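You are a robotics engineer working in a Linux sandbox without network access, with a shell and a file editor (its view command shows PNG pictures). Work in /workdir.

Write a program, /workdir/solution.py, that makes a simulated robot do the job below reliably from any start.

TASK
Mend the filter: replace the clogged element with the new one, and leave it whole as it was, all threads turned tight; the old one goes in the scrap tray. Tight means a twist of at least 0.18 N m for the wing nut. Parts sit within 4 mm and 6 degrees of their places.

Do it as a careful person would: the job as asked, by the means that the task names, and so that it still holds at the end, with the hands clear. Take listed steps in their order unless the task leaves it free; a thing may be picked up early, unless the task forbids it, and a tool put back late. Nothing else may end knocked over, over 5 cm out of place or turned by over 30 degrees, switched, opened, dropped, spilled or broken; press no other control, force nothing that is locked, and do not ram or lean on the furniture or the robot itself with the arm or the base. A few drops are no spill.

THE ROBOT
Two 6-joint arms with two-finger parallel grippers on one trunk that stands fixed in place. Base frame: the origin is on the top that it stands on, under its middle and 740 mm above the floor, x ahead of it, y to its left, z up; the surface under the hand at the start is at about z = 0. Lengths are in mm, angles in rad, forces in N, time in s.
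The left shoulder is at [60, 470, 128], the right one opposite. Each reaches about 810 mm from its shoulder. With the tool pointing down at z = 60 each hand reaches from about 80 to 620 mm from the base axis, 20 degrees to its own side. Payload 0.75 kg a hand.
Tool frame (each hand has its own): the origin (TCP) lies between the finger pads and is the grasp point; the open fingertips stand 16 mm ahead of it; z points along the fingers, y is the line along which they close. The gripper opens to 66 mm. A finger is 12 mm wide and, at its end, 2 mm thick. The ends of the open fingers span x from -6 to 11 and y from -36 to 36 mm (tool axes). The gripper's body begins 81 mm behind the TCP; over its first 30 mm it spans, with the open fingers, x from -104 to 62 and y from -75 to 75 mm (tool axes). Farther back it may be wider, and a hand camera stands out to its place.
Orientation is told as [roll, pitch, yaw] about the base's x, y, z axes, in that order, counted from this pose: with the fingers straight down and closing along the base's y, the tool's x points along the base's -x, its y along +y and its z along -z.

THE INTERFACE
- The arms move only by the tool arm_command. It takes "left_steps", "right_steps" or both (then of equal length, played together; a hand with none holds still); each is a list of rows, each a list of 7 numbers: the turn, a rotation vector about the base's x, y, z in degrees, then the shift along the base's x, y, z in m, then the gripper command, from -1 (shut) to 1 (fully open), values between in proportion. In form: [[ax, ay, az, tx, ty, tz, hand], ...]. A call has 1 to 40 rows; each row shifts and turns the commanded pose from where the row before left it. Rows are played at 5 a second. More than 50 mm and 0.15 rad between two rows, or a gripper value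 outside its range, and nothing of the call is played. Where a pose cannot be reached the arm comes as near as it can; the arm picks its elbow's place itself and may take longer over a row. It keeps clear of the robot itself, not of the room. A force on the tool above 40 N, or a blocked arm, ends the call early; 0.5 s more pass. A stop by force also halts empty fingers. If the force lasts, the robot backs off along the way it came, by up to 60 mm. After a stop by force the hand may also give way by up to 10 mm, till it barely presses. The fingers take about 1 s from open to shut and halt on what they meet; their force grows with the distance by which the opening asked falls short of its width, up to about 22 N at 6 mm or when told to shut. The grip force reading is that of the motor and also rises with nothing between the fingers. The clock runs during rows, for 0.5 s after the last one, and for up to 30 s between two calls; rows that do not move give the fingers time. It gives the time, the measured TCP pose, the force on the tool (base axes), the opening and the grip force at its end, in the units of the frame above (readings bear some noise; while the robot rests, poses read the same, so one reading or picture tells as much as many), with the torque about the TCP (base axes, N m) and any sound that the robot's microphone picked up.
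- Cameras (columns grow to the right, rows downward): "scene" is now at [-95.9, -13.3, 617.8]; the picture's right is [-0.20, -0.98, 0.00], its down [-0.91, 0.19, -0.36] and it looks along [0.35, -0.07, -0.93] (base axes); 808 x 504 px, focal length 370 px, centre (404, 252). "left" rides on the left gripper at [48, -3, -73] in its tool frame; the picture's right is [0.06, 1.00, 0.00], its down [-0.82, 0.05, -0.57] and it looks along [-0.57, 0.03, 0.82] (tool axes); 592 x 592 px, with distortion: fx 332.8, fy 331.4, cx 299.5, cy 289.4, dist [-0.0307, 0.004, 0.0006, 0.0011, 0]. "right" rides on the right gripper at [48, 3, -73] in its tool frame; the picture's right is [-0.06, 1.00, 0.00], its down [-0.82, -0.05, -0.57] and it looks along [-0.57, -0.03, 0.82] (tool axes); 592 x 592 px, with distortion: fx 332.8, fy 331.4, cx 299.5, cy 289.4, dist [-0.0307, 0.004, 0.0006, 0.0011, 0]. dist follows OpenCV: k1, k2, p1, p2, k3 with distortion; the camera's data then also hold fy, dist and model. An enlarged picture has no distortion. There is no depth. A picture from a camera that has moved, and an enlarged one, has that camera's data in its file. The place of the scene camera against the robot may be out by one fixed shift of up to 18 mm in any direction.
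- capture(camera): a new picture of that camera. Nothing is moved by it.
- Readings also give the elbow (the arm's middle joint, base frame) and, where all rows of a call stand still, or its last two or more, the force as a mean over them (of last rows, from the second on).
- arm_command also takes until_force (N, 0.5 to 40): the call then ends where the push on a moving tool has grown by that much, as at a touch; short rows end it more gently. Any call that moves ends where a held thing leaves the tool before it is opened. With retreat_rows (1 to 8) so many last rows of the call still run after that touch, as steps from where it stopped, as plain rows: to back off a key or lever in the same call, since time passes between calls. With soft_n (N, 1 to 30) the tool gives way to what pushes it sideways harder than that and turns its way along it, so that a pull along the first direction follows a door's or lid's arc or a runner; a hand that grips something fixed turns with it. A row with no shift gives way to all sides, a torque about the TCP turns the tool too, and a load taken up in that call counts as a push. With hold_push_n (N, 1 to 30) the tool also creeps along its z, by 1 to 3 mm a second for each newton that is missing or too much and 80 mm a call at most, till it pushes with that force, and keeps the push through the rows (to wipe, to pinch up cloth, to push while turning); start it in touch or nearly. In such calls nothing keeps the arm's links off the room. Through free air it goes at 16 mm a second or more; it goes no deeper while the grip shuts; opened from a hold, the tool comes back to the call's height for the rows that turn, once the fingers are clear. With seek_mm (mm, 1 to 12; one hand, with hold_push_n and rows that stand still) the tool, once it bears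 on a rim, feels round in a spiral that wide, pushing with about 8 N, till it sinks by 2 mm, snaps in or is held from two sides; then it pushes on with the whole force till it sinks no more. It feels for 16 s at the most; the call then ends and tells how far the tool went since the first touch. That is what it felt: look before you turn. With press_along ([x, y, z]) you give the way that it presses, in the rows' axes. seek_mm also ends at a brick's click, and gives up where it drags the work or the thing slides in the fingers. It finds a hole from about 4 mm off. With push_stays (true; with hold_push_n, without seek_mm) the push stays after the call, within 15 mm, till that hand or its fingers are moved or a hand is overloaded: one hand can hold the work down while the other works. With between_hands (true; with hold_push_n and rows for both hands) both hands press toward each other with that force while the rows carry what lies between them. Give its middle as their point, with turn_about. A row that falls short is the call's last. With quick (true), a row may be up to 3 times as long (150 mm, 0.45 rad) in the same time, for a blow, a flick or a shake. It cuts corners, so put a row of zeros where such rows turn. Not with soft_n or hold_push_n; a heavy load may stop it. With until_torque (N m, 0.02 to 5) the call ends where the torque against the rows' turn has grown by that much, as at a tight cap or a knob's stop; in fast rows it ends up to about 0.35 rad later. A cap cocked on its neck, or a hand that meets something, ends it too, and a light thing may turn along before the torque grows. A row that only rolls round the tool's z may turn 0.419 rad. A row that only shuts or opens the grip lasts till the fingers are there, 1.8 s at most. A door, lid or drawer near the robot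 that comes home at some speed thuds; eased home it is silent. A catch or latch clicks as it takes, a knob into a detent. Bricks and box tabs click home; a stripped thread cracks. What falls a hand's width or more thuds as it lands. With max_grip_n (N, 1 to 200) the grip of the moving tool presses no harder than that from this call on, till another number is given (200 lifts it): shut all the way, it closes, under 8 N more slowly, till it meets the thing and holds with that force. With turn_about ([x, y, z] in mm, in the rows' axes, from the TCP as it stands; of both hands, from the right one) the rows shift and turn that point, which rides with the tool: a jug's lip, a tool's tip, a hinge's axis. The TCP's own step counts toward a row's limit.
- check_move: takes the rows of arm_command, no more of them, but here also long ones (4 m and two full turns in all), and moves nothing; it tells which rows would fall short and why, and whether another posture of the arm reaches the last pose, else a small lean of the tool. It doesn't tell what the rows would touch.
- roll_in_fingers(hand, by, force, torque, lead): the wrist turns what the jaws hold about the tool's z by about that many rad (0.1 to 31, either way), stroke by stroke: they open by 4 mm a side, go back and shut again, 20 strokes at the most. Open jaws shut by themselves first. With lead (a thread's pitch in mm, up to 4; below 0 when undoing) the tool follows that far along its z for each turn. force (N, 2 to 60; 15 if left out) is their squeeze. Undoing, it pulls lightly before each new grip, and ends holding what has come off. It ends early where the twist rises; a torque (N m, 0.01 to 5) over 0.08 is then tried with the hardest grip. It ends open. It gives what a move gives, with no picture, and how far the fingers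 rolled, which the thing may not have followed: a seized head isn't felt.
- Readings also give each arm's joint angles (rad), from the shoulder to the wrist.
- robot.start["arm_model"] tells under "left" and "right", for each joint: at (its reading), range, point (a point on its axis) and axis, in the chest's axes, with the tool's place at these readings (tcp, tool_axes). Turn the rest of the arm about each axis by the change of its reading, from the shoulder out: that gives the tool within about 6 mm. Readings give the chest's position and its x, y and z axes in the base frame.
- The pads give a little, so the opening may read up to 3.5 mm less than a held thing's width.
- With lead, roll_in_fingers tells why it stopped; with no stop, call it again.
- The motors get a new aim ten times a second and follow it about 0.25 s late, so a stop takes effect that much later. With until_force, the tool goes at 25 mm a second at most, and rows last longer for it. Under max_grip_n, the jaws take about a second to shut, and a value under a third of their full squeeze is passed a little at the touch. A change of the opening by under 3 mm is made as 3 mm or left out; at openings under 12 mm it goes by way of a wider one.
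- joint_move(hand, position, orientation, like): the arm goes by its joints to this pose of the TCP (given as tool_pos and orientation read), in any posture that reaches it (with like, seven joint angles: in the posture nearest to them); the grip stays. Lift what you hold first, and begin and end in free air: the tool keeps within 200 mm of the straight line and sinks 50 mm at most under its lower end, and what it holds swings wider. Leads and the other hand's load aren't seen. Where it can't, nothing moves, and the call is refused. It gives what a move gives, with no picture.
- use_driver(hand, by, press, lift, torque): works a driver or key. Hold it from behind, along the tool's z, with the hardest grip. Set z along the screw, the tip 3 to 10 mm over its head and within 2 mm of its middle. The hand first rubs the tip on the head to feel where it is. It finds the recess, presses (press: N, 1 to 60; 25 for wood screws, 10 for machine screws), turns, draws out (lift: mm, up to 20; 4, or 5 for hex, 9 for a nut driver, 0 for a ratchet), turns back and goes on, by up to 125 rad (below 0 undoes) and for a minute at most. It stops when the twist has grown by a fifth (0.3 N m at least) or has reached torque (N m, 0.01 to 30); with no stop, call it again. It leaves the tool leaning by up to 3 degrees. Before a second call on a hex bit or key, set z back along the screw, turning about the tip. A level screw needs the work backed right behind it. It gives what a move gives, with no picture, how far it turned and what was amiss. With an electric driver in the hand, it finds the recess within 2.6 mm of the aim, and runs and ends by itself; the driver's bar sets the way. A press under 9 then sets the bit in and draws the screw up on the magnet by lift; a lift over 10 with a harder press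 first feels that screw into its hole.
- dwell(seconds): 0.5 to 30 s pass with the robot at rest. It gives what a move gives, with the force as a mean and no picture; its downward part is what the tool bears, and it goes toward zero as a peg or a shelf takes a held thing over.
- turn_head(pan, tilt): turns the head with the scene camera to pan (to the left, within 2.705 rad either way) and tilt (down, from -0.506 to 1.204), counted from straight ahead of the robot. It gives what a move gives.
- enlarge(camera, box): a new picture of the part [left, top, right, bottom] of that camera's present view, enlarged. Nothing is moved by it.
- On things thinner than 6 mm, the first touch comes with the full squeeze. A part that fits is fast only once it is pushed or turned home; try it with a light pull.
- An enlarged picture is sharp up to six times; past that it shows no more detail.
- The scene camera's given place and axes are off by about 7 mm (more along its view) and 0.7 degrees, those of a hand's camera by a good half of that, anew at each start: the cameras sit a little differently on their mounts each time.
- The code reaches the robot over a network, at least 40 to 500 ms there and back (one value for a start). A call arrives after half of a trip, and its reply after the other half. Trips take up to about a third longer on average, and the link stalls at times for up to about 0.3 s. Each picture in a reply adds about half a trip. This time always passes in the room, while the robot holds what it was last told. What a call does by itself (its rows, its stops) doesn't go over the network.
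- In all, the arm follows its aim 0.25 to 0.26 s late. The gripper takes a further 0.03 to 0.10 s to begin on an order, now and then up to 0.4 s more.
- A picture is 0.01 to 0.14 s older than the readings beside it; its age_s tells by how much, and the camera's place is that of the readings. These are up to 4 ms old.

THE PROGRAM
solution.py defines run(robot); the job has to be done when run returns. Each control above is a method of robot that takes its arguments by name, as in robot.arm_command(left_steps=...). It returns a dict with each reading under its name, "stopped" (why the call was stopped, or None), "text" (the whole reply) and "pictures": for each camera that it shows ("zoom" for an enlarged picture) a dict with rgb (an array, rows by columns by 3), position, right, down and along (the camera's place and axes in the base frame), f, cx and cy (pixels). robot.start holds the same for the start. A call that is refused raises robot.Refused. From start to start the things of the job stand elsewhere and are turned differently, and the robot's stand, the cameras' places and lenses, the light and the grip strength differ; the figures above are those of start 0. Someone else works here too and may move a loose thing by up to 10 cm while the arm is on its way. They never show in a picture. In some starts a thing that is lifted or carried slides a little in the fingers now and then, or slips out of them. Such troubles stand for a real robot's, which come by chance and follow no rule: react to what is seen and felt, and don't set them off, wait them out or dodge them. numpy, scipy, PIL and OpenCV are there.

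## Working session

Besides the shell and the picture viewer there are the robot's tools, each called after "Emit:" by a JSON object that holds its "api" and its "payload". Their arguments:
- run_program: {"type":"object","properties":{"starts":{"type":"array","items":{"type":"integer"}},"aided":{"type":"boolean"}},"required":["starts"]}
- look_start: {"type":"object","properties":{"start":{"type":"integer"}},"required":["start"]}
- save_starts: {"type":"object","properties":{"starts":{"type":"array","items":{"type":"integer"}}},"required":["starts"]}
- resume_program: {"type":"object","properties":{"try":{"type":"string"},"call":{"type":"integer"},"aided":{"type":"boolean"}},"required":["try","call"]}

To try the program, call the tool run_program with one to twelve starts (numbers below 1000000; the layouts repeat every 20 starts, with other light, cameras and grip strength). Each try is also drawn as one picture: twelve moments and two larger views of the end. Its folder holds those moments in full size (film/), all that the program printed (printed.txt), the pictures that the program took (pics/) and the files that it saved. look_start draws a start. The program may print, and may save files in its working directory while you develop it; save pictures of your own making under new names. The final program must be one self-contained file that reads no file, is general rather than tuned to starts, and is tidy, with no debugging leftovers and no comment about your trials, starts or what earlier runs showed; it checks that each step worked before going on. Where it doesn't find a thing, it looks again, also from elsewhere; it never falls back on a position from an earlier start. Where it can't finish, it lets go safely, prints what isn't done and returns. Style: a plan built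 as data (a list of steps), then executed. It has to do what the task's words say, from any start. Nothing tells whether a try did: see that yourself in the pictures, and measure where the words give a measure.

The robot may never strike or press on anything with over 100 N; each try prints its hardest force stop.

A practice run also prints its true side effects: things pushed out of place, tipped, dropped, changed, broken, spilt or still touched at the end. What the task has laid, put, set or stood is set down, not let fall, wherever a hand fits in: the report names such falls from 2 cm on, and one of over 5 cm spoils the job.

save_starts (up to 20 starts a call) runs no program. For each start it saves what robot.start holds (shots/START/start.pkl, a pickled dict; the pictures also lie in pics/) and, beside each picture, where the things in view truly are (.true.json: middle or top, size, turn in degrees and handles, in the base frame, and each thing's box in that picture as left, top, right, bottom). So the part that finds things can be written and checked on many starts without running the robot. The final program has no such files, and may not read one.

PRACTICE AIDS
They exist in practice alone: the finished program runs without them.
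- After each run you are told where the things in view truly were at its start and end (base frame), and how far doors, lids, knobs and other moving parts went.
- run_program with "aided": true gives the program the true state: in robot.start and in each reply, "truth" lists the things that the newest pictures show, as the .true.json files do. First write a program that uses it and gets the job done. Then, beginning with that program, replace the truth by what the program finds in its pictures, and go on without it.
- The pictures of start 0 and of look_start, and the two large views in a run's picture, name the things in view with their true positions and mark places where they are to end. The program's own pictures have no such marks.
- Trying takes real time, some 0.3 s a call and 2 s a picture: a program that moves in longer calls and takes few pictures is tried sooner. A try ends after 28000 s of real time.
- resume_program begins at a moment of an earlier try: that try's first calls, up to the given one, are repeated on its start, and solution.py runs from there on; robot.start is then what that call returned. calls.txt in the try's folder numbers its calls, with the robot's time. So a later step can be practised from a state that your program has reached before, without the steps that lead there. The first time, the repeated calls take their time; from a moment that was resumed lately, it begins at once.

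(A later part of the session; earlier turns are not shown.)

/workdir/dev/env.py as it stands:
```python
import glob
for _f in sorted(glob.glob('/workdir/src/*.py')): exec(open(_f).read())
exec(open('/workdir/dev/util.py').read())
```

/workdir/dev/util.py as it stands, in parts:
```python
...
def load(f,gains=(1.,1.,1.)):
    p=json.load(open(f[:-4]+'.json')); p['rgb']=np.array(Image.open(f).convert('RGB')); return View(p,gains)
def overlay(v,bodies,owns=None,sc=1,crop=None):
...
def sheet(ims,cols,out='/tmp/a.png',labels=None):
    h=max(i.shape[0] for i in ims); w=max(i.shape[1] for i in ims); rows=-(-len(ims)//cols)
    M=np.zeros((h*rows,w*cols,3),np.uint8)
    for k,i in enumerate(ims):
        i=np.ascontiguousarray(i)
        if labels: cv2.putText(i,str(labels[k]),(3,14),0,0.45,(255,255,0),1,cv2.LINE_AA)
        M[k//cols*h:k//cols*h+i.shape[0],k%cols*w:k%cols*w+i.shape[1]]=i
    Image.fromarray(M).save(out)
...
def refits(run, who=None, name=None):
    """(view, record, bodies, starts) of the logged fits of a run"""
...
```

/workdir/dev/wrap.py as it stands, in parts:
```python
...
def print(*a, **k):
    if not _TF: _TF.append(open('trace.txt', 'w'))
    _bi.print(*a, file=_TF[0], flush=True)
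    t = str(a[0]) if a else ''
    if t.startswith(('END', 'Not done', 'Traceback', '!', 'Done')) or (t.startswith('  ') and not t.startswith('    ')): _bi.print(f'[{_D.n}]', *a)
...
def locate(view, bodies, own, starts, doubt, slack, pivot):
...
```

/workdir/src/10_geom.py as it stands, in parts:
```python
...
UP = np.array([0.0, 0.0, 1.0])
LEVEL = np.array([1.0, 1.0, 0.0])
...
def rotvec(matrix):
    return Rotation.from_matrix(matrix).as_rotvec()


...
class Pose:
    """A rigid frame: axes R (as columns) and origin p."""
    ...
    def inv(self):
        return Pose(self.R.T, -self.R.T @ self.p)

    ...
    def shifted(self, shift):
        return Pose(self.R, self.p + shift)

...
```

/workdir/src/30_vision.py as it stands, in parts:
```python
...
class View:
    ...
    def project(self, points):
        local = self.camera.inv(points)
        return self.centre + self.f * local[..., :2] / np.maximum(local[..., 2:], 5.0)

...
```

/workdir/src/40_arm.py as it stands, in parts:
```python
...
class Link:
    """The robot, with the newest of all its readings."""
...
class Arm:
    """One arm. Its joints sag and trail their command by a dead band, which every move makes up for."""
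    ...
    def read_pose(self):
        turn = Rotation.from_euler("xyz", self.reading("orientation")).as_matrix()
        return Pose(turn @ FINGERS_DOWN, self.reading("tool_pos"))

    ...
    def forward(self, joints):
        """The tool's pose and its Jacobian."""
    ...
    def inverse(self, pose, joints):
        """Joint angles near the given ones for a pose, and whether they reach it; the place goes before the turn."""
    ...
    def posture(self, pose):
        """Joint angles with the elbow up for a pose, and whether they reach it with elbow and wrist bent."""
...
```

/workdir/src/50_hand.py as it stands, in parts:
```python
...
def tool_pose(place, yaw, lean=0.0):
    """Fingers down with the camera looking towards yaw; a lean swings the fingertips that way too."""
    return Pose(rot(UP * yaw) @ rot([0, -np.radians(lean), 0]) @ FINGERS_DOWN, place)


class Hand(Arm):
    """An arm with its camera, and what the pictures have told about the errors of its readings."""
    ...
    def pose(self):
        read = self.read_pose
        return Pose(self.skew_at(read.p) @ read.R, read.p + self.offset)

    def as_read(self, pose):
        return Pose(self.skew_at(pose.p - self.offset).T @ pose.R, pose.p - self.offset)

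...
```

View /tmp/m.png

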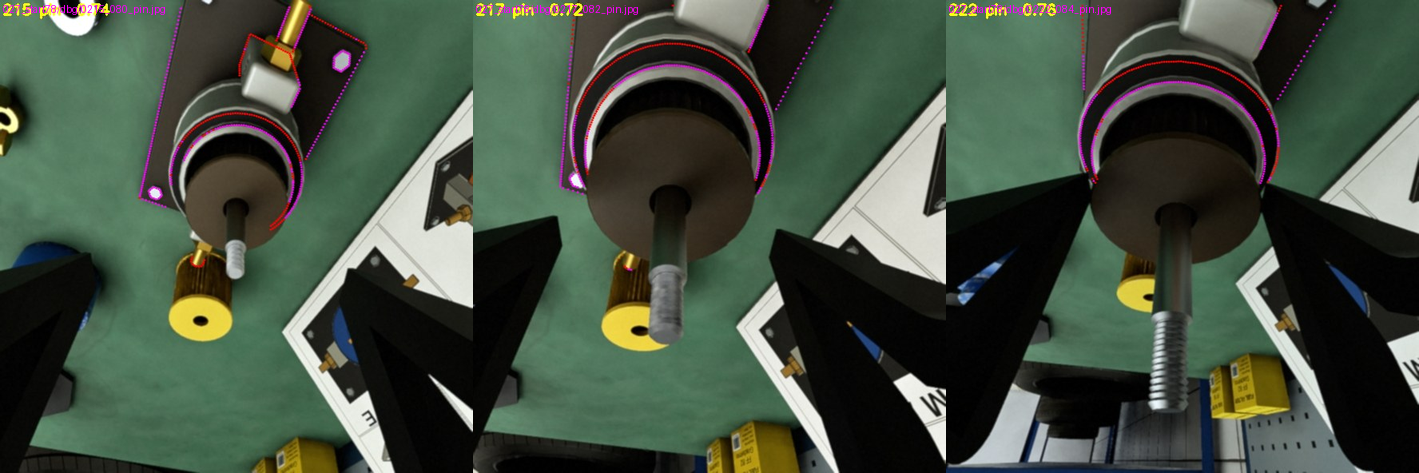

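```bash
cd /workdir && cat dev/util.py; cat > /tmp/k1.py <<'E'
exec(open('/workdir/dev/env.py').read())
import pickle
np.set_printoptions(precision=2, suppress=True, linewidth=200)
S=pickle.load(open('/workdir/runs/027_start78/snaps.pkl','rb'))
L=pickle.load(open('/workdir/runs/027_start78/log.pkl','rb'))
n,s=S['snaps'][5]
class R: pass
r=R(); r.start=dict(s['state']); r.start['pictures']=S['pictures']
for rec in L:
    if rec['n']<=226: r.start.update({k:v for k,v in rec.items() if k not in('n','name','args')})
link=Link(r); h=Hand(link,'left')
e=S['snaps']['end'][1]['hands'][1]
h.skew,h.offset=e['skew'],e['offset']
print('joints',h.joints,'limits',h.limits.T)
print(h.pose.p, h.pose.tilt, h.read_pose.tilt, np.degrees(rotvec(h.skew)))
for rise in (0,40,80,100,110,120,130,150):
    g=h.as_read(h.pose.shifted(UP*rise))
    j,ok=h.inverse(g,h.joints); t=h.forward(j)[0]
    print(rise,ok,j,'miss',t.p-g.p,np.degrees(rotvec(t.R@g.R.T)))
E
python3 /tmp/k1.py
```

```text
import json,pickle,glob,os,sys
from PIL import Image
np.set_printoptions(precision=2,suppress=True,linewidth=200)
def load(f,gains=(1.,1.,1.)):
    p=json.load(open(f[:-4]+'.json')); p['rgb']=np.array(Image.open(f).convert('RGB')); return View(p,gains)
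def overlay(v,bodies,owns=None,sc=1,crop=None):
    im=np.clip(v.rgb,0,255).astype(np.uint8); im=cv2.resize(im,None,fx=sc,fy=sc,interpolation=cv2.INTER_CUBIC)
    for o in (owns if owns is not None else range(len(bodies))):
        for s,pl,n in outline_points(v,bodies,o):
            px=v.project(bodies[o][1](pl)); off,cl=find_borders(v,px,n,s.colour,3)
            for u,ok in zip((px+0.5)*sc-0.5,(cl>0.3)&(abs(off)<1.5)):
                cv2.circle(im,tuple(np.round(u*8).astype(int)),6,(255,0,255) if ok else (255,0,0),-1,cv2.LINE_AA,3)
    if crop is not None:
        c=np.array(crop)*sc; im=im[int(max(c[1],0)):int(c[3]),int(max(c[0],0)):int(c[2])]
    return im
def sheet(ims,cols,out='/tmp/a.png',labels=None):
    h=max(i.shape[0] for i in ims); w=max(i.shape[1] for i in ims); rows=-(-len(ims)//cols)
    M=np.zeros((h*rows,w*cols,3),np.uint8)
    for k,i in enumerate(ims):
        i=np.ascontiguousarray(i)
        if labels: cv2.putText(i,str(labels[k]),(3,14),0,0.45,(255,255,0),1,cv2.LINE_AA)
        M[k//cols*h:k//cols*h+i.shape[0],k%cols*w:k%cols*w+i.shape[1]]=i
    Image.fromarray(M).save(out)
def calibrate(views,poses,build,d,free,rounds=4,reach=4,prior=3.0,posefree=True):
    """views[i] sees build(d,i) (list of solids) at poses[i]; fits dims and poses together"""
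    from scipy.optimize import least_squares
    from scipy.sparse import lil_matrix
    d=dict(d); d0=dict(d)
    for it in range(rounds):
        rows=[];rhs=[];W=[];n=len(free)+6*len(views)
        for i,v in enumerate(views):
            S=build(d,i); Sd=[build({**d,k:d[k]+0.05},i) for k in free]
            for s,pl,nm in outline_points(v,[(S,poses[i])],0):
                si=[j for j,x in enumerate(S) if x is s][0]
                # locate each sample between two vertices
                hull=cv2.convexHull(v.project(poses[i](s.points)).astype(np.float32),returnPoints=False)[:,0]
                A=s.points[hull];Bv=s.points[np.roll(hull,-1)];e=Bv-A
                lam=np.clip(np.einsum('nkc,kc->nk',pl[:,None]-A,e)/(np.sum(e*e,1)+1e-9),0,1)
                k=np.argmin(np.linalg.norm(A+lam[...,None]*e-pl[:,None],axis=2),1); l=lam[np.arange(len(pl)),k][:,None]
                px=v.project(poses[i](pl)); off,cl=find_borders(v,px,nm,s.colour,reach)
                Jm=np.zeros((len(pl),n))
                for j in range(len(free)):
                    P=Sd[j][si].points; q=P[hull[k]]*(1-l)+P[np.roll(hull,-1)[k]]*l
                    Jm[:,j]=np.sum((v.project(poses[i](q))-px)*nm,1)/0.05
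                for j in range(6):
                    x=np.zeros(6);x[j]=0.01
                    Jm[:,len(free)+6*i+j]=np.sum((v.project(poses[i].turned(rot(np.radians(x[3:])),poses[i].p).shifted(x[:3])(pl))-px)*nm,1)/0.01
                rows.append(Jm);rhs.append(off);W.append(ramp(cl,0.2,0.5)*s.weight/(1+(off/(reach/4))**2))
        Jm=np.vstack(rows);r=np.concatenate(rhs);W=np.concatenate(W)
        reg=np.r_[np.full(len(free),1/prior**2),np.tile(1/np.array(posefree if not isinstance(posefree,bool) else [30,30,30,10,10,10],float)**2,len(views))]
        x=np.linalg.solve((Jm.T*W)@Jm+np.diag(reg),(Jm.T*W)@r-np.r_[[(d[k]-d0[k])/prior**2 for k in free],np.zeros(6*len(views))])
        for j,k in enumerate(free): d[k]+=x[j]
        for i in range(len(views)):
            y=x[len(free)+6*i:][:6]; poses[i]=poses[i].turned(rot(np.radians(y[3:])),poses[i].p).shifted(y[:3])
    print('rms',np.sqrt(np.sum(W*r*r)/W.sum()).round(2),{k:round(float(d[k]),2) for k in free})
    return d
def looks(run):
    """(view, record, number) of every logged picture of a run"""
    files={}
    for f in sorted(glob.glob(f'runs/{run}/pics/*.json')):
        if 'true' in f: continue
        j=json.load(open(f)); files.setdefault((os.path.basename(f)[4:-5].split('_')[-1],tuple(np.round(j['position'],1)),round(j['f'],1),round(j.get('age_s',0),3)),[]).append(f[:-5]+'.png')
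    out={}
    for rec in pickle.load(open(f'runs/{run}/log.pkl','rb')):
        for c,p in rec['pictures'].items():
            k=(c,tuple(np.round(p['position'],1)),round(p['f'],1),round(p.get('age_s',0),3))
            if files.get(k):
                f=files[k].pop(0); out[int(os.path.basename(f).split('_')[0])]=(f,rec)
    return out
def seen(f,rec,gains=(1.,1.,1.)):
    v=load(f,gains)
    if 'cam' in rec: v.camera=Pose(*rec['cam'])
    return v
def refits(run, who=None, name=None):
    """(view, record, bodies, starts) of the logged fits of a run"""
    L=[r['n'] for r in pickle.load(open(f'/workdir/runs/{run}/log.pkl','rb')) if r['name'] in ('capture','enlarge')]
    F=sorted([f for f in glob.glob(f'/workdir/runs/{run}/pics/*.png') if not os.path.basename(f).startswith('000')], key=lambda f:int(os.path.basename(f).split('_')[0]))
    pic=dict(zip(L,F))
    for r in pickle.load(open(f'/workdir/runs/{run}/fits.pkl','rb')):
        if (who and r['who'] not in who) or (name and r['name']!=name) or r['n'] not in pic: continue
        v=load(pic[r['n']],r['gains']); v.camera=Pose(*r['cam'])
        B=[([Solid(p.astype(float),c,w,f) for p,c,w,f in S],Pose(*P)) for S,P in r['bodies']]
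        yield v,r,B,[Pose(*s) for s in r['starts']]
joints [ 1.22  0.68  0.97 -0.02  1.4  -0.09] limits [[-3.05 -1.82  0.15 -3.05 -1.83 -3.05]
 [ 3.05  1.22  3.11  3.05  2.2   3.05]]
[234.16 -50.66 104.44] 166.09653337460145 174.00230737785958 [-2.93 -7.92 -0.13]
0 True [ 1.22  0.68  0.97 -0.02  1.4  -0.09] miss [-0. -0.  0.] [ 0. -0.  0.]
40 True [ 1.22  0.68  0.83 -0.02  1.53 -0.09] miss [-0.  0. -0.] [-0. -0. -0.]
80 True [ 1.22  0.71  0.63 -0.02  1.69 -0.1 ] miss [-0.  0. -0.] [-0. -0. -0.]
100 True [ 1.22  0.76  0.47 -0.02  1.81 -0.1 ] miss [-0.  0. -0.] [-0. -0. -0.]
110 True [ 1.22  0.83  0.31 -0.02  1.9  -0.1 ] miss [-0.    0.01 -0.  ] [-0.01 -0.   -0.  ]
120 False [ 1.22  0.87  0.19 -0.02  1.98 -0.1 ] miss [-1.06  2.82 -1.67] [-0.13 -0.04 -0.  ]
130 False [ 1.22  0.71  0.45 -0.02  1.86 -0.1 ] miss [-4.88 12.65  2.12] [-0.88 -0.24  0.01]
150 False [ 1.22  0.85  0.15 -0.02  2.03 -0.1 ] miss [-5.32 14.14 -9.23] [-0.43 -0.11  0.01]
```

```bash
cd /workdir && cat > /tmp/k2.py <<'E'
import pickle, glob, numpy as np, collections
from scipy.spatial.transform import Rotation as Ro
np.set_printoptions(precision=2, suppress=True, linewidth=200)
G=collections.defaultdict(list)
for d in sorted(glob.glob('/workdir/runs/02[67]_start*')):
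    F=pickle.load(open(d+'/fits.pkl','rb'))
    for i,f in enumerate(F):
        if f['who']!='pin': continue
        nxt=F[i+1] if i+1<len(F) else None
        key=(d[14:17], (nxt['who'],nxt['name']) if nxt else None, f['doubt'])
        rv=np.degrees(Ro.from_matrix(f['pose'][0]@f['starts'][0][0].T).as_rotvec())
        G[key].append((np.hypot(*rv[:2]),abs(rv[2]),f['share'],d[18:],f['n']))
for k in sorted(G,key=lambda k:(str(k[1]),k[2],k[0])):
    v=G[k]; t=np.array([x[0] for x in v]); w=max(v)
    print(k,len(v),'tilt 50/90/max',np.percentile(t,[50,90,100]),'yaw max %.1f'%max(x[1] for x in v),'share min %.2f'%min(x[2] for x in v),w[3:])
E
python3 /tmp/k2.py
```

```text
('026', ('pin', ''), 45) 2 tilt 50/90/max [0.77 0.94 0.99] yaw max 1.5 share min 0.13 ('start63', 16)
('026', ('see_load', 'cover'), 12) 83 tilt 50/90/max [0.15 0.71 2.49] yaw max 2.0 share min 0.79 ('start72', 356)
('027', ('see_load', 'cover'), 12) 69 tilt 50/90/max [0.12 0.31 0.54] yaw max 1.4 share min 0.91 ('start82', 352)
('026', ('see_load', 'new element'), 12) 41 tilt 50/90/max [0.13 0.42 0.89] yaw max 1.6 share min 0.88 ('start68', 214)
('027', ('see_load', 'new element'), 12) 32 tilt 50/90/max [0.1  0.35 0.9 ] yaw max 1.6 share min 0.89 ('start79', 257)
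('026', ('see_load', 'new element'), 45) 1 tilt 50/90/max [1.64 1.64 1.64] yaw max 1.9 share min 0.91 ('start66', 225)
('027', ('see_load', 'new element'), 45) 1 tilt 50/90/max [1.61 1.61 1.61] yaw max 2.0 share min 0.95 ('start66', 229)
('026', ('see_load', 'spring'), 12) 32 tilt 50/90/max [0.09 0.24 0.54] yaw max 1.4 share min 0.89 ('start72', 286)
('027', ('see_load', 'spring'), 12) 33 tilt 50/90/max [0.09 0.22 0.26] yaw max 1.3 share min 0.92 ('start63', 283)
('026', ('see_load', 'wing nut'), 12) 34 tilt 50/90/max [0.13 0.4  0.87] yaw max 0.5 share min 0.85 ('start71', 355)
('027', ('see_load', 'wing nut'), 12) 39 tilt 50/90/max [0.11 0.46 0.69] yaw max 0.4 share min 0.86 ('start84', 389)
('026', ('sight', 'clogged element'), 6) 12 tilt 50/90/max [0.15 0.18 0.19] yaw max 0.5 share min 0.73 ('start65', 198)
('027', ('sight', 'clogged element'), 6) 12 tilt 50/90/max [0.16 3.71 6.45] yaw max 2.1 share min 0.69 ('start78', 222)
('026', ('sight', 'clogged element'), 10) 12 tilt 50/90/max [0.18 0.38 0.55] yaw max 1.2 share min 0.76 ('start56', 233)
('027', ('sight', 'clogged element'), 10) 12 tilt 50/90/max [0.15 0.84 1.02] yaw max 1.1 share min 0.70 ('start56', 221)
('026', ('sight', 'clogged element'), 30) 9 tilt 50/90/max [0.18 0.63 0.71] yaw max 1.3 share min 0.91 ('start65', 189)
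('027', ('sight', 'clogged element'), 30) 7 tilt 50/90/max [0.14 0.6  0.62] yaw max 1.1 share min 0.93 ('start77', 204)
('026', ('sight', 'clogged element'), 45) 3 tilt 50/90/max [2.61 3.77 4.06] yaw max 3.6 share min 0.82 ('start56', 231)
('027', ('sight', 'clogged element'), 45) 5 tilt 50/90/max [3.75 4.13 4.19] yaw max 2.4 share min 0.74 ('start56', 219)
('026', ('sight', 'cover'), 6) 13 tilt 50/90/max [0.14 0.23 0.25] yaw max 0.3 share min 0.90 ('start69', 145)
('027', ('sight', 'cover'), 6) 12 tilt 50/90/max [0.06 0.17 0.23] yaw max 0.4 share min 0.90 ('start79', 170)
('026', ('sight', 'cover'), 8) 12 tilt 50/90/max [0.3  0.57 0.59] yaw max 0.1 share min 0.88 ('start69', 337)
('027', ('sight', 'cover'), 8) 11 tilt 50/90/max [0.23 0.42 0.51] yaw max 0.2 share min 0.81 ('start81', 361)
('026', ('sight', 'cover'), 10) 13 tilt 50/90/max [0.32 1.5  1.76] yaw max 0.8 share min 0.86 ('start67', 158)
('027', ('sight', 'cover'), 10) 12 tilt 50/90/max [0.32 0.68 0.72] yaw max 0.7 share min 0.91 ('start78', 170)
('026', ('sight', 'cover'), 30) 10 tilt 50/90/max [0.39 1.12 2.16] yaw max 0.6 share min 0.81 ('start74', 152)
('027', ('sight', 'cover'), 30) 8 tilt 50/90/max [0.64 1.9  3.  ] yaw max 0.6 share min 0.93 ('start78', 168)
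('026', ('sight', 'cover'), 45) 3 tilt 50/90/max [2.11 3.96 4.42] yaw max 2.0 share min 0.63 ('start63', 149)
('027', ('sight', 'cover'), 45) 4 tilt 50/90/max [1.7  3.07 3.55] yaw max 2.8 share min 0.68 ('start81', 167)
('026', ('sight', 'new element'), 8) 12 tilt 50/90/max [0.23 0.42 0.44] yaw max 1.3 share min 0.84 ('start69', 268)
('027', ('sight', 'new element'), 8) 11 tilt 50/90/max [0.23 0.32 0.74] yaw max 1.1 share min 0.74 ('start66', 262)
('026', ('sight', 'spring'), 6) 13 tilt 50/90/max [0.1  0.16 0.18] yaw max 0.4 share min 0.85 ('start65', 170)
('027', ('sight', 'spring'), 6) 12 tilt 50/90/max [0.08 0.11 0.12] yaw max 0.3 share min 0.87 ('start82', 180)
('026', ('sight', 'spring'), 8) 12 tilt 50/90/max [0.09 0.1  0.18] yaw max 0.3 share min 0.88 ('start68', 277)
('027', ('sight', 'spring'), 8) 11 tilt 50/90/max [0.09 0.15 0.19] yaw max 0.4 share min 0.88 ('start80', 335)
('026', ('sight', 'spring'), 10) 13 tilt 50/90/max [0.13 0.27 0.3 ] yaw max 0.9 share min 0.91 ('start65', 165)
('027', ('sight', 'spring'), 10) 12 tilt 50/90/max [0.16 0.32 0.74] yaw max 1.1 share min 0.89 ('start84', 184)
('026', ('sight', 'spring'), 30) 10 tilt 50/90/max [0.55 0.62 0.62] yaw max 1.2 share min 0.92 ('start63', 172)
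('027', ('sight', 'spring'), 30) 11 tilt 50/90/max [0.5  0.67 0.75] yaw max 0.8 share min 0.93 ('start78', 190)
('026', ('sight', 'spring'), 45) 3 tilt 50/90/max [1.12 2.98 3.45] yaw max 3.2 share min 0.88 ('start65', 163)
('027', ('sight', 'spring'), 45) 1 tilt 50/90/max [5.29 5.29 5.29] yaw max 3.0 share min 0.97 ('start84', 182)
('026', ('sight', 'wing nut'), 6) 382 tilt 50/90/max [0.08 0.18 2.56] yaw max 0.6 share min 0.74 ('start71', 67)
('027', ('sight', 'wing nut'), 6) 360 tilt 50/90/max [0.07 0.17 3.31] yaw max 0.5 share min 0.71 ('start78', 33)
('026', ('sight', 'wing nut'), 8) 24 tilt 50/90/max [0.23 0.86 2.03] yaw max 0.7 share min 0.85 ('start68', 445)
('027', ('sight', 'wing nut'), 8) 22 tilt 50/90/max [0.25 1.01 1.28] yaw max 0.9 share min 0.86 ('start82', 520)
('026', ('sight', 'wing nut'), 10) 25 tilt 50/90/max [0.15 0.31 0.42] yaw max 0.6 share min 0.87 ('start72', 19)
('027', ('sight', 'wing nut'), 10) 23 tilt 50/90/max [0.16 0.3  0.37] yaw max 0.9 share min 0.86 ('start82', 21)
('026', ('sight', 'wing nut'), 30) 13 tilt 50/90/max [0.16 0.22 0.26] yaw max 0.2 share min 0.87 ('start65', 380)
('027', ('sight', 'wing nut'), 30) 11 tilt 50/90/max [0.07 0.2  0.22] yaw max 0.1 share min 0.90 ('start82', 392)
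('026', ('sight', 'wing nut'), 45) 12 tilt 50/90/max [2.2  3.95 5.14] yaw max 7.0 share min 0.88 ('start74', 17)
('027', ('sight', 'wing nut'), 45) 12 tilt 50/90/max [2.97 4.46 4.91] yaw max 6.2 share min 0.84 ('start63', 16)
```

```bash
cd /workdir && cat > /tmp/k3.py <<'E'
exec(open('/workdir/dev/env.py').read())
import sys
for d in sorted(glob.glob('/workdir/runs/027_start*'))[int(sys.argv[1])::2]:
    run=os.path.basename(d)
    F=pickle.load(open(d+'/fits.pkl','rb'))
    want={f['n']:F[i+1]['name'] for i,f in enumerate(F[:-1]) if f['who']=='pin' and f['doubt']<=12 and
          (F[i+1]['name']=='clogged element' or np.degrees(np.linalg.norm(rotvec(f['pose'][0]@f['starts'][0][0].T)[:2]))>1.2)}
    for v,r,B,st in refits(run,['pin']):
        if r['n'] not in want: continue
        out=[]
        for s in (4,1.5,0.7,0.3):
            p,sh=locate(v,B,0,st,r['doubt'],[15,15,15,s,s,max(s,1.5)],UP*70)
            rv=np.degrees(rotvec(p.R@st[0].R.T))
            out.append('%.1f %.2f %s'%(np.hypot(*rv[:2]),sh,(p(UP*100)-st[0](UP*100)).round(1)))
        print(run[4:],r['n'],want[r['n']][:7],r['doubt'],' | '.join(out),flush=True)
E
python3 /tmp/k3.py 0 > /tmp/o0 & python3 /tmp/k3.py 1 > /tmp/o1; wait; cat /tmp/o0 /tmp/o1
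```

```text
start56 221 clogged 10 1.0 0.72 [-2.3 -4.1  0.3] | 1.0 0.72 [-2.3 -4.1  0.3] | 1.0 0.72 [-2.3 -4.1  0.3] | 0.9 0.72 [-2.4 -4.   0.3]
start56 226 clogged 6 0.2 0.69 [-0.6 -0.1 -0.7] | 0.2 0.69 [-0.6 -0.1 -0.7] | 0.2 0.69 [-0.6 -0.1 -0.7] | 0.2 0.70 [-0.6 -0.1 -0.7]
start66 193 clogged 10 0.1 0.92 [ 0.2  0.1 -1.5] | 0.1 0.92 [ 0.2  0.1 -1.5] | 0.1 0.92 [ 0.2  0.1 -1.5] | 0.1 0.92 [ 0.2  0.1 -1.5]
start66 198 clogged 6 0.2 0.83 [0.  0.6 0.2] | 0.2 0.83 [0.  0.6 0.2] | 0.2 0.83 [0.  0.6 0.1] | 0.2 0.83 [0.1 0.6 0.1]
start76 206 clogged 10 0.8 0.71 [-1.9 -4.1 -0.1] | 0.8 0.71 [-1.9 -4.1 -0.1] | 0.8 0.71 [-1.9 -4.1 -0.1] | 0.5 0.75 [-2.9 -2.5 -0.6]
start76 211 clogged 6 0.1 0.70 [-0.4 -0.  -0.4] | 0.1 0.70 [-0.4 -0.  -0.4] | 0.1 0.70 [-0.4 -0.  -0.4] | 0.1 0.70 [-0.4 -0.  -0.4]
start78 33 wing nu 6 3.3 0.90 [-1.3 -0.1  0.3] | 3.3 0.89 [-1.3 -0.1  0.4] | 3.3 0.90 [-1.3 -0.2  0.3] | 2.2 0.76 [-1.9 -3.1 -2.1]
start78 217 clogged 10 0.2 0.72 [-0.   0.9 -2.2] | 0.2 0.72 [-0.   0.9 -2.2] | 0.1 0.71 [-0.   0.9 -2.2] | 0.1 0.72 [-0.   0.9 -2.1]
start78 222 clogged 6 6.4 0.76 [-0.5 -1.4 -0.8] | 2.1 0.67 [-0.4 -0.4 -0.3] | 0.4 0.62 [-0.5  0.  -0.2] | 0.2 0.63 [-0.4  0.1 -0.3]
start80 31 wing nu 6 1.5 0.86 [-0.8  1.3  0.4] | 1.5 0.86 [-0.8  1.3  0.4] | 1.5 0.86 [-0.8  1.3  0.4] | 1.4 0.85 [-0.9  1.3  0.5]
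start80 130 wing nu 6 1.4 0.82 [ 0.6 -1.4 -0.6] | 1.4 0.82 [ 0.6 -1.4 -0.6] | 1.4 0.83 [ 0.7 -1.4 -0.5] | 1.2 0.82 [ 1.  -1.7 -0. ]
start80 225 clogged 10 0.3 0.70 [ 1.7  2.8 -3.3] | 0.3 0.70 [ 1.7  2.8 -3.3] | 0.3 0.70 [ 1.7  2.8 -3.3] | 0.2 0.70 [ 1.7  2.8 -3.2]
start80 230 clogged 6 4.1 0.69 [ 0.4 -0.6 -0.8] | 2.6 0.67 [ 0.4 -0.4 -0.7] | 0.7 0.60 [ 0.4  0.2 -0.2] | 0.1 0.61 [ 0.4  0.3 -0.2]
start82 200 clogged 10 0.2 0.89 [-0.6 -0.2 -1.2] | 0.2 0.89 [-0.6 -0.2 -1.2] | 0.2 0.89 [-0.6 -0.2 -1.2] | 0.1 0.89 [-0.6 -0.2 -1.2]
start82 205 clogged 6 0.0 0.83 [-0.2 -0.4 -0.4] | 0.0 0.83 [-0.2 -0.4 -0.4] | 0.0 0.83 [-0.2 -0.4 -0.4] | 0.0 0.83 [-0.2 -0.4 -0.4]
start82 520 wing nu 8 1.3 0.90 [ 0.1 -0.6  0.7] | 1.3 0.90 [ 0.  -0.7  0.6] | 1.2 0.90 [ 0.  -0.7  0.6] | 1.1 0.89 [ 0.1 -1.   0.5]
start63 188 clogged 10 0.1 0.94 [-0.3  0.8 -0.6] | 0.1 0.94 [-0.3  0.8 -0.6] | 0.1 0.94 [-0.3  0.8 -0.6] | 0.1 0.94 [-0.3  0.8 -0.6]
start63 195 clogged 6 0.3 0.93 [ 0.5  0.6 -1.5] | 0.2 0.93 [ 0.5  0.6 -1.5] | 0.2 0.93 [ 0.5  0.6 -1.5] | 0.2 0.93 [ 0.5  0.6 -1.5]
start75 26 wing nu 6 1.8 0.87 [-0.7  0.4 -0.4] | 1.8 0.87 [-0.7  0.4 -0.4] | 1.8 0.87 [-0.7  0.4 -0.4] | 1.5 0.81 [-1.1  0.1 -0.6]
start75 206 clogged 10 0.8 0.73 [-0.8 -2.3 -0.7] | 0.8 0.73 [-0.8 -2.3 -0.7] | 0.8 0.73 [-0.8 -2.3 -0.7] | 0.7 0.73 [-0.9 -2.3 -0.7]
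start75 212 clogged 6 0.3 0.69 [-0.1  0.2 -0.5] | 0.3 0.69 [-0.1  0.2 -0.5] | 0.3 0.69 [-0.1  0.2 -0.5] | 0.2 0.69 [-0.2  0.2 -0.5]
start77 27 wing nu 6 2.5 0.88 [-0.9 -0.2 -0.1] | 2.5 0.89 [-0.9 -0.2 -0.1] | 2.4 0.89 [-0.9 -0.3 -0.1] | 1.7 0.80 [-1.5 -1.8 -1.1]
start77 77 wing nu 6 2.5 0.90 [1.2 0.  0. ] | 2.5 0.90 [1.2 0.  0. ] | 2.4 0.89 [ 1.2  0.  -0. ] | 2.3 0.88 [ 1.4  0.3 -0.1]
start77 206 clogged 10 0.1 0.90 [-0.3 -0.4 -1.3] | 0.1 0.90 [-0.3 -0.4 -1.3] | 0.1 0.90 [-0.3 -0.4 -1.3] | 0.1 0.90 [-0.3 -0.4 -1.3]
start77 211 clogged 6 0.0 0.85 [ 0.  -0.3 -0.1] | 0.0 0.85 [ 0.  -0.3 -0.1] | 0.0 0.85 [ 0.  -0.3 -0.1] | 0.0 0.85 [-0.  -0.3 -0.1]
start79 213 clogged 10 0.1 0.88 [-0.2 -0.2 -1.3] | 0.1 0.88 [-0.2 -0.2 -1.3] | 0.1 0.88 [-0.2 -0.2 -1.3] | 0.1 0.89 [-0.2 -0.2 -1.3]
start79 222 clogged 6 0.1 0.80 [-0.4 -0.4 -0.2] | 0.1 0.80 [-0.4 -0.4 -0.2] | 0.1 0.80 [-0.4 -0.4 -0.2] | 0.1 0.80 [-0.4 -0.4 -0.2]
start81 216 clogged 10 0.1 0.89 [-0.4  0.3 -1.2] | 0.1 0.89 [-0.4  0.3 -1.2] | 0.1 0.89 [-0.4  0.3 -1.2] | 0.1 0.89 [-0.4  0.3 -1.2]
start81 221 clogged 6 0.1 0.79 [-0.4 -0.   0.1] | 0.1 0.79 [-0.4 -0.   0.1] | 0.1 0.80 [-0.4 -0.   0. ] | 0.1 0.79 [-0.3 -0.1  0. ]
start84 208 clogged 10 0.2 0.93 [-0.6 -1.1 -1. ] | 0.2 0.93 [-0.6 -1.1 -1. ] | 0.2 0.93 [-0.6 -1.1 -1. ] | 0.2 0.93 [-0.6 -1.1 -1. ]
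start84 213 clogged 6 0.1 0.86 [ 0.4  0.3 -0.6] | 0.1 0.86 [ 0.4  0.3 -0.6] | 0.1 0.86 [ 0.4  0.3 -0.6] | 0.1 0.86 [ 0.4  0.3 -0.6]
```

```bash
cd /workdir && cat > /tmp/k4.py <<'E'
exec(open('/workdir/dev/env.py').read())
ims=[]
for run,ns in (('027_start78',(197,217)),('027_start76',(204,206)),('027_start84',(208,)),('027_start63',(188,))):
    for v,r,B,st in refits(run,['pin']):
        if r['n'] in ns:
            B[0]=(B[0][0],Pose(*r['pose']))
            c=v.project(B[0][1](UP*77)); s=v.f/v.camera.inv(B[0][1](UP*77))[2]
            a=overlay(v,B,[0],sc=2,crop=[c[0]-48*s,c[1]-48*s,c[0]+48*s,c[1]+30*s])
            ims.append(cv2.resize(a,None,fx=640/a.shape[1],fy=640/a.shape[1],interpolation=cv2.INTER_AREA))
sheet(ims,3,'/tmp/a.png')
E
python3 /tmp/k4.py
```

```text
(no output)
```

View /tmp/a.png

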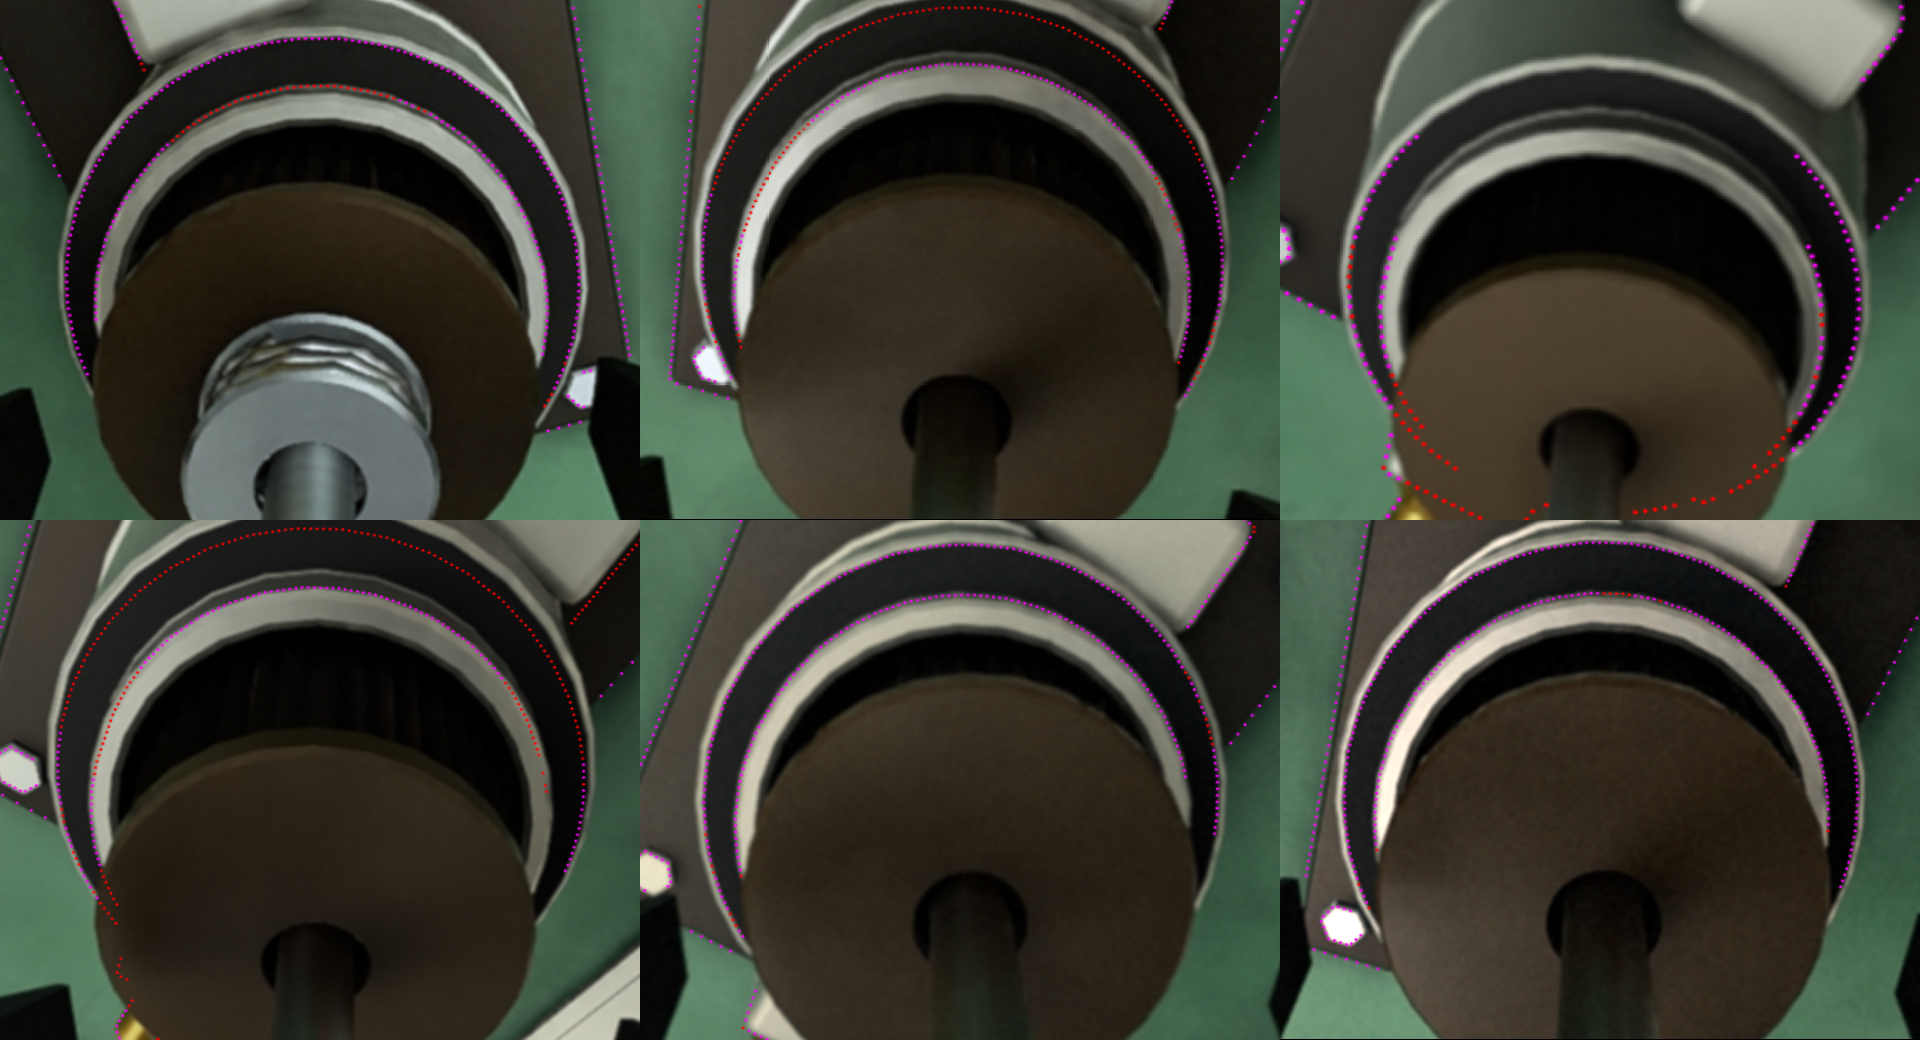

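```bash
cd /workdir && cat /tmp/s2.py | head -30; cat > /tmp/k5.py <<'E'
exec(open('/workdir/dev/env.py').read())
import sys
VAR=((0.3,1),(1,1),(1,0.3),(0.5,0.3),(0.3,0.1))
def setw(B,seal,rim):
    for s in B[0][0]:
        r=np.hypot(*s.points[:,:2].T)
        if s.colour=='dark' and abs(r.max()-38)<0.1: s.weight=seal
        if s.colour=='light' and abs(r.max()-32.5)<0.1: s.weight=rim
for d in sorted(glob.glob('/workdir/runs/02[67]_start*'))[int(sys.argv[1])::2]:
    run=os.path.basename(d)
    F=pickle.load(open(d+'/fits.pkl','rb'))
    want={}
    for i,f in enumerate(F[:-1]):
        if f['who']!='pin' or f['doubt']>30: continue
        t=np.degrees(np.linalg.norm(rotvec(f['pose'][0]@f['starts'][0][0].T)[:2]))
        nm=F[i+1]['name']
        if nm=='clogged element' and f['share']<0.8 or nm=='cover' and F[i+1]['who']=='see_load' and t>0.7: want[f['n']]=nm
    for v,r,B,st in refits(run,['pin']):
        if r['n'] not in want: continue
        out=[]
        for seal,rim in VAR:
            setw(B,seal,rim); s=r['doubt']/9
            p,sh=locate(v,B,0,st,r['doubt'],[15,15,15,s,s,4],UP*70)
            rv=np.degrees(rotvec(p.R@st[0].R.T))
            out.append('%.1f %.2f %s'%(np.hypot(*rv[:2]),sh,' '.join('%4.1f'%x for x in p(UP*110)-st[0](UP*110))))
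        print(run[:3],run[9:],r['n'],want[r['n']][:3],'%2d'%r['doubt'],' | '.join(out),flush=True)
E
python3 /tmp/k5.py 0 > /tmp/o0 & python3 /tmp/k5.py 1 > /tmp/o1; wait; cat /tmp/o0 /tmp/o1 | sort -k4,4 -s
```

```text
import glob,re
import numpy as np
for d in sorted(glob.glob('/workdir/runs/02[346]_start*')):
    T=open(d+'/trace.txt').read().split('\n')
    out=[]
    for a,b in zip(T,T[1:]):
        if ' pin ' in a and 'see_load cover' in b and 'TRUE' in b:
            m=re.search(r'\[(\d+)\].*share ([\d.]+) moved \[(.*?)\].*tilt \[(.*?)\]',a)
            z=re.search(r' z\[([\d.]+)',b).group(1)
            t=np.array(m.group(4).split(),float)
            out.append(f"{m.group(1)}:z{float(z):.0f}:{np.hypot(*t):.1f}")
    print(d[-11:],' '.join(out))
026 56 233 clo 10 0.8 0.65 -2.4 -3.9  0.2 | 0.5 0.76 -3.5 -1.8 -0.1 | 0.5 0.84 -3.5 -1.8 -0.1 | 0.5 0.81 -3.5 -1.8 -0.1 | 0.5 0.83 -3.5 -1.8 -0.1
026 56 237 clo  6 1.7 0.64  0.9 -2.8  0.1 | 0.1 0.73 -0.9 -0.2 -0.1 | 0.1 0.82 -0.9 -0.2 -0.1 | 0.2 0.77 -0.9 -0.2 -0.1 | 0.1 0.79 -0.9 -0.2 -0.1
026 65 198 clo  6 0.2 0.81  0.1 -0.1  0.6 | 0.2 0.80  0.1  0.0  0.2 | 0.2 0.86  0.1  0.0  0.1 | 0.2 0.84  0.1  0.1  0.3 | 0.3 0.87  0.1  0.1  0.4
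027 56 221 clo 10 1.0 0.72 -2.1 -4.2  0.3 | 0.4 0.79 -3.3 -2.1 -0.0 | 0.4 0.89 -3.3 -2.1  0.0 | 0.4 0.86 -3.3 -2.1 -0.0 | 0.4 0.89 -3.3 -2.1 -0.0
027 56 226 clo  6 0.2 0.70 -0.6 -0.1 -0.7 | 1.5 0.77 -2.2  2.3 -1.0 | 1.5 0.87 -2.2  2.3 -1.1 | 1.5 0.84 -2.2  2.3 -1.1 | 1.4 0.87 -2.2  2.3 -1.1
027 76 206 clo 10 0.8 0.71 -1.8 -4.2 -0.1 | 0.5 0.81 -2.9 -2.4 -0.5 | 0.5 0.89 -2.9 -2.3 -0.5 | 0.5 0.87 -2.9 -2.4 -0.5 | 0.5 0.91 -2.8 -2.4 -0.5
027 76 211 clo  6 0.1 0.70 -0.4 -0.0 -0.4 | 1.3 0.81 -1.9  2.0 -0.8 | 1.3 0.91 -1.9  2.0 -0.8 | 1.3 0.88 -1.9  2.0 -0.8 | 1.3 0.93 -1.8  2.0 -0.8
027 78 217 clo 10 0.2 0.71  0.0  0.9 -2.2 | 0.9 0.83 -0.6  2.1 -2.9 | 1.0 0.91 -0.5  2.1 -3.0 | 1.0 0.88 -0.5  2.1 -2.9 | 1.0 0.92 -0.5  2.1 -2.9
027 78 222 clo  6 0.4 0.65 -0.5  0.0 -0.0 | 0.4 0.77 -0.9  1.4 -1.2 | 0.4 0.89 -0.9  1.4 -1.4 | 0.4 0.85 -0.9  1.4 -1.3 | 0.3 0.89 -0.8  1.3 -1.5
027 80 225 clo 10 0.3 0.70  1.7  2.9 -3.3 | 1.4 0.75  1.1  4.3 -4.5 | 1.4 0.87  1.1  4.3 -4.6 | 1.4 0.84  1.1  4.3 -4.4 | 1.3 0.90  1.1  4.2 -4.2
027 80 230 clo  6 0.6 0.60  0.4  0.1 -0.2 | 0.5 0.70 -0.2  1.9 -1.7 | 0.5 0.83 -0.1  1.8 -1.8 | 0.4 0.80 -0.2  1.8 -1.8 | 0.3 0.87 -0.2  1.7 -1.8
026 70 190 clo 10 0.6 0.71 -1.2 -2.7 -0.2 | 0.1 0.79 -1.7 -1.5 -1.4 | 0.1 0.88 -1.7 -1.5 -1.3 | 0.1 0.85 -1.7 -1.5 -1.3 | 0.1 0.89 -1.6 -1.5 -1.2
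026 70 199 clo  6 0.5 0.58 -0.0 -1.3  1.4 | 0.1 0.73 -0.4 -0.0 -0.1 | 0.1 0.88 -0.4  0.0 -0.2 | 0.1 0.83 -0.4  0.0 -0.1 | 0.1 0.90 -0.4  0.0 -0.2
026 74 204 clo  6 1.7 0.67  2.1 -3.2 -0.0 | 0.2 0.75  0.3 -0.3 -0.4 | 0.2 0.85  0.3 -0.3 -0.4 | 0.2 0.81  0.3 -0.3 -0.4 | 0.2 0.84  0.3 -0.3 -0.4
027 75 206 clo 10 0.8 0.73 -0.7 -2.4 -0.7 | 0.4 0.83 -1.9 -0.7 -1.2 | 0.4 0.93 -1.8 -0.7 -1.2 | 0.4 0.91 -1.9 -0.7 -1.2 | 0.4 0.94 -1.8 -0.7 -1.2
027 75 212 clo  6 0.3 0.69 -0.1  0.1 -0.5 | 1.3 0.79 -1.7  2.4 -0.9 | 1.2 0.90 -1.7  2.3 -1.0 | 1.3 0.88 -1.7  2.3 -0.9 | 1.2 0.93 -1.7  2.3 -0.9
027 81 221 clo  6 0.1 0.79 -0.4 -0.0  0.0 | 0.0 0.84 -0.3 -0.1 -0.4 | 0.1 0.88 -0.3 -0.1 -0.5 | 0.1 0.86 -0.3 -0.1 -0.5 | 0.1 0.86 -0.3 -0.0 -0.5
026 56 385 cov 12 0.1 0.93  0.0 -0.0  0.6 | 1.1 0.80 -0.1 -1.8  1.2 | 1.1 0.80 -0.1 -1.8  1.2 | 0.1 0.93  0.0  0.0  0.6 | 0.1 0.93  0.0 -0.0  0.6
026 56 390 cov 12 1.8 0.93  0.2  2.9 -1.8 | 1.8 0.93  0.2  2.9 -1.8 | 1.8 0.93  0.2  2.9 -1.8 | 1.8 0.93  0.2  2.9 -1.8 | 1.8 0.93  0.2  2.9 -1.8
026 65 325 cov 12 0.5 0.90  1.5  1.0  3.4 | 0.6 0.92  1.5  0.9  3.4 | 0.6 0.91  1.4  0.8  3.4 | 0.5 0.91  1.5  0.9  3.4 | 0.5 0.91  1.6  1.1  3.4
026 67 333 cov 12 0.1 0.90 -0.0  0.2 -0.1 | 2.0 0.80  0.1  3.6  1.5 | 2.0 0.80  0.1  3.6  1.5 | 1.5 0.81  0.1  2.7  1.0 | 0.1 0.90 -0.0  0.2 -0.1
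026 67 336 cov 12 1.8 0.91 -0.5 -2.8 -2.3 | 1.8 0.91 -0.5 -2.8 -2.3 | 1.8 0.91 -0.5 -2.8 -2.3 | 1.8 0.91 -0.5 -2.8 -2.3 | 1.8 0.91 -0.5 -2.8 -2.3
026 72 337 cov 12 1.0 0.96  0.3  1.3  2.0 | 1.0 0.96  0.3  1.3  2.0 | 1.0 0.96  0.3  1.3  2.0 | 1.0 0.96  0.3  1.3  2.0 | 1.0 0.96  0.3  1.3  2.0
026 72 341 cov 12 0.1 0.94  0.4 -0.0  0.5 | 2.0 0.84  0.3 -3.7  2.3 | 2.0 0.84  0.3 -3.7  2.3 | 0.1 0.93  0.4 -0.0  0.4 | 0.1 0.94  0.4 -0.0  0.5
026 72 356 cov 12 2.4 0.96  0.1  4.6 -3.1 | 2.4 0.96  0.1  4.6 -3.1 | 2.4 0.96  0.1  4.6 -3.1 | 2.4 0.96  0.1  4.6 -3.1 | 2.4 0.96  0.1  4.6 -3.1
026 72 358 cov 12 0.6 0.94 -0.1  0.8  0.6 | 0.7 0.94  0.1  1.0  0.5 | 0.7 0.94  0.1  1.0  0.6 | 0.7 0.94 -0.0  0.9  0.6 | 0.7 0.94 -0.0  0.9  0.6
```

```bash
cd /workdir && cat > /tmp/k6.py <<'E'
exec(open('/workdir/dev/env.py').read())
import pickle,time
S=pickle.load(open('/workdir/runs/027_start78/snaps.pkl','rb'))
n,s=S['snaps'][5]
class R: pass
r=R(); r.start=dict(s['state']); r.start['pictures']=S['pictures']
link=Link(r); h=Hand(link,'left')
def make(k,iters):
    def inverse(self, pose, joints):
        joints, scale = np.array(joints, float), np.repeat([1.0, 60.0], 3)
        low, high = self.limits.T
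        for _ in range(iters):
            tool, jacobian = self.forward(joints)
            miss = np.r_[pose.p - tool.p, rotvec(pose.R @ tool.R.T)] * scale
            if np.abs(miss).max() < 0.01:
                return joints, True
            jacobian, damping = jacobian * scale[:, None], (4 + k * np.linalg.norm(miss)) * np.eye(6)
            for _ in range(2):
                step = np.linalg.solve(jacobian.T @ jacobian + damping, jacobian.T @ miss)
                jacobian = jacobian * ~((joints <= low) & (step < 0) | (joints >= high) & (step > 0))
            joints = np.clip(joints + step / max(1, np.abs(step).max() / 0.4), low, high)
        return joints, False
    return inverse
rng=np.random.default_rng(0)
T=[]
for i in range(500):
    b=rng.uniform(-1.7,0.3); d=rng.uniform(200,680)
    T.append(tool_pose(h.shoulder*LEVEL+[d*np.cos(b),d*np.sin(b),rng.uniform(10,330)],b+rng.uniform(-2,2),rng.choice([0,0,0,7,14,21,-14,-44,54])))
base=None
for k,it in ((0,25),(30,25),(60,25),(100,25),(150,25),(100,40)):
    Arm.inverse=make(k,it); t0=time.time(); out=[]
    for p in T:
        j,ok=h.posture(p); j2=h.inverse(p,j)[0]; t=h.forward(j2)[0]; t1=h.forward(j)[0]
        out.append((ok,np.linalg.norm(t.p-p.p),np.degrees(np.linalg.norm(rotvec(t.R@p.R.T))),np.abs(j2-j).max(),np.linalg.norm(t1.p-p.p)))
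    o=np.array(out); base=o if base is None else base
    print(k,it,'ok',int(o[:,0].sum()),'lost',int((base[:,0]>o[:,0]).sum()),'gained',int((base[:,0]<o[:,0]).sum()),'miss>8',int((o[:,1]>8).sum()),'first miss>8',int((o[:,4]>8).sum()),'unsettled',int((o[:,3]>0.02).sum()),'t %.1f'%(time.time()-t0))
E
python3 /tmp/k6.py
```

```text
0 25 ok 373 lost 0 gained 0 miss>8 102 first miss>8 102 unsettled 103 t 1.7
30 25 ok 372 lost 1 gained 0 miss>8 33 first miss>8 33 unsettled 3 t 1.9
60 25 ok 371 lost 2 gained 0 miss>8 33 first miss>8 33 unsettled 6 t 1.9
100 25 ok 371 lost 2 gained 0 miss>8 33 first miss>8 33 unsettled 8 t 2.2
150 25 ok 367 lost 6 gained 0 miss>8 33 first miss>8 33 unsettled 15 t 2.1
100 40 ok 371 lost 2 gained 0 miss>8 33 first miss>8 33 unsettled 4 t 2.9
```

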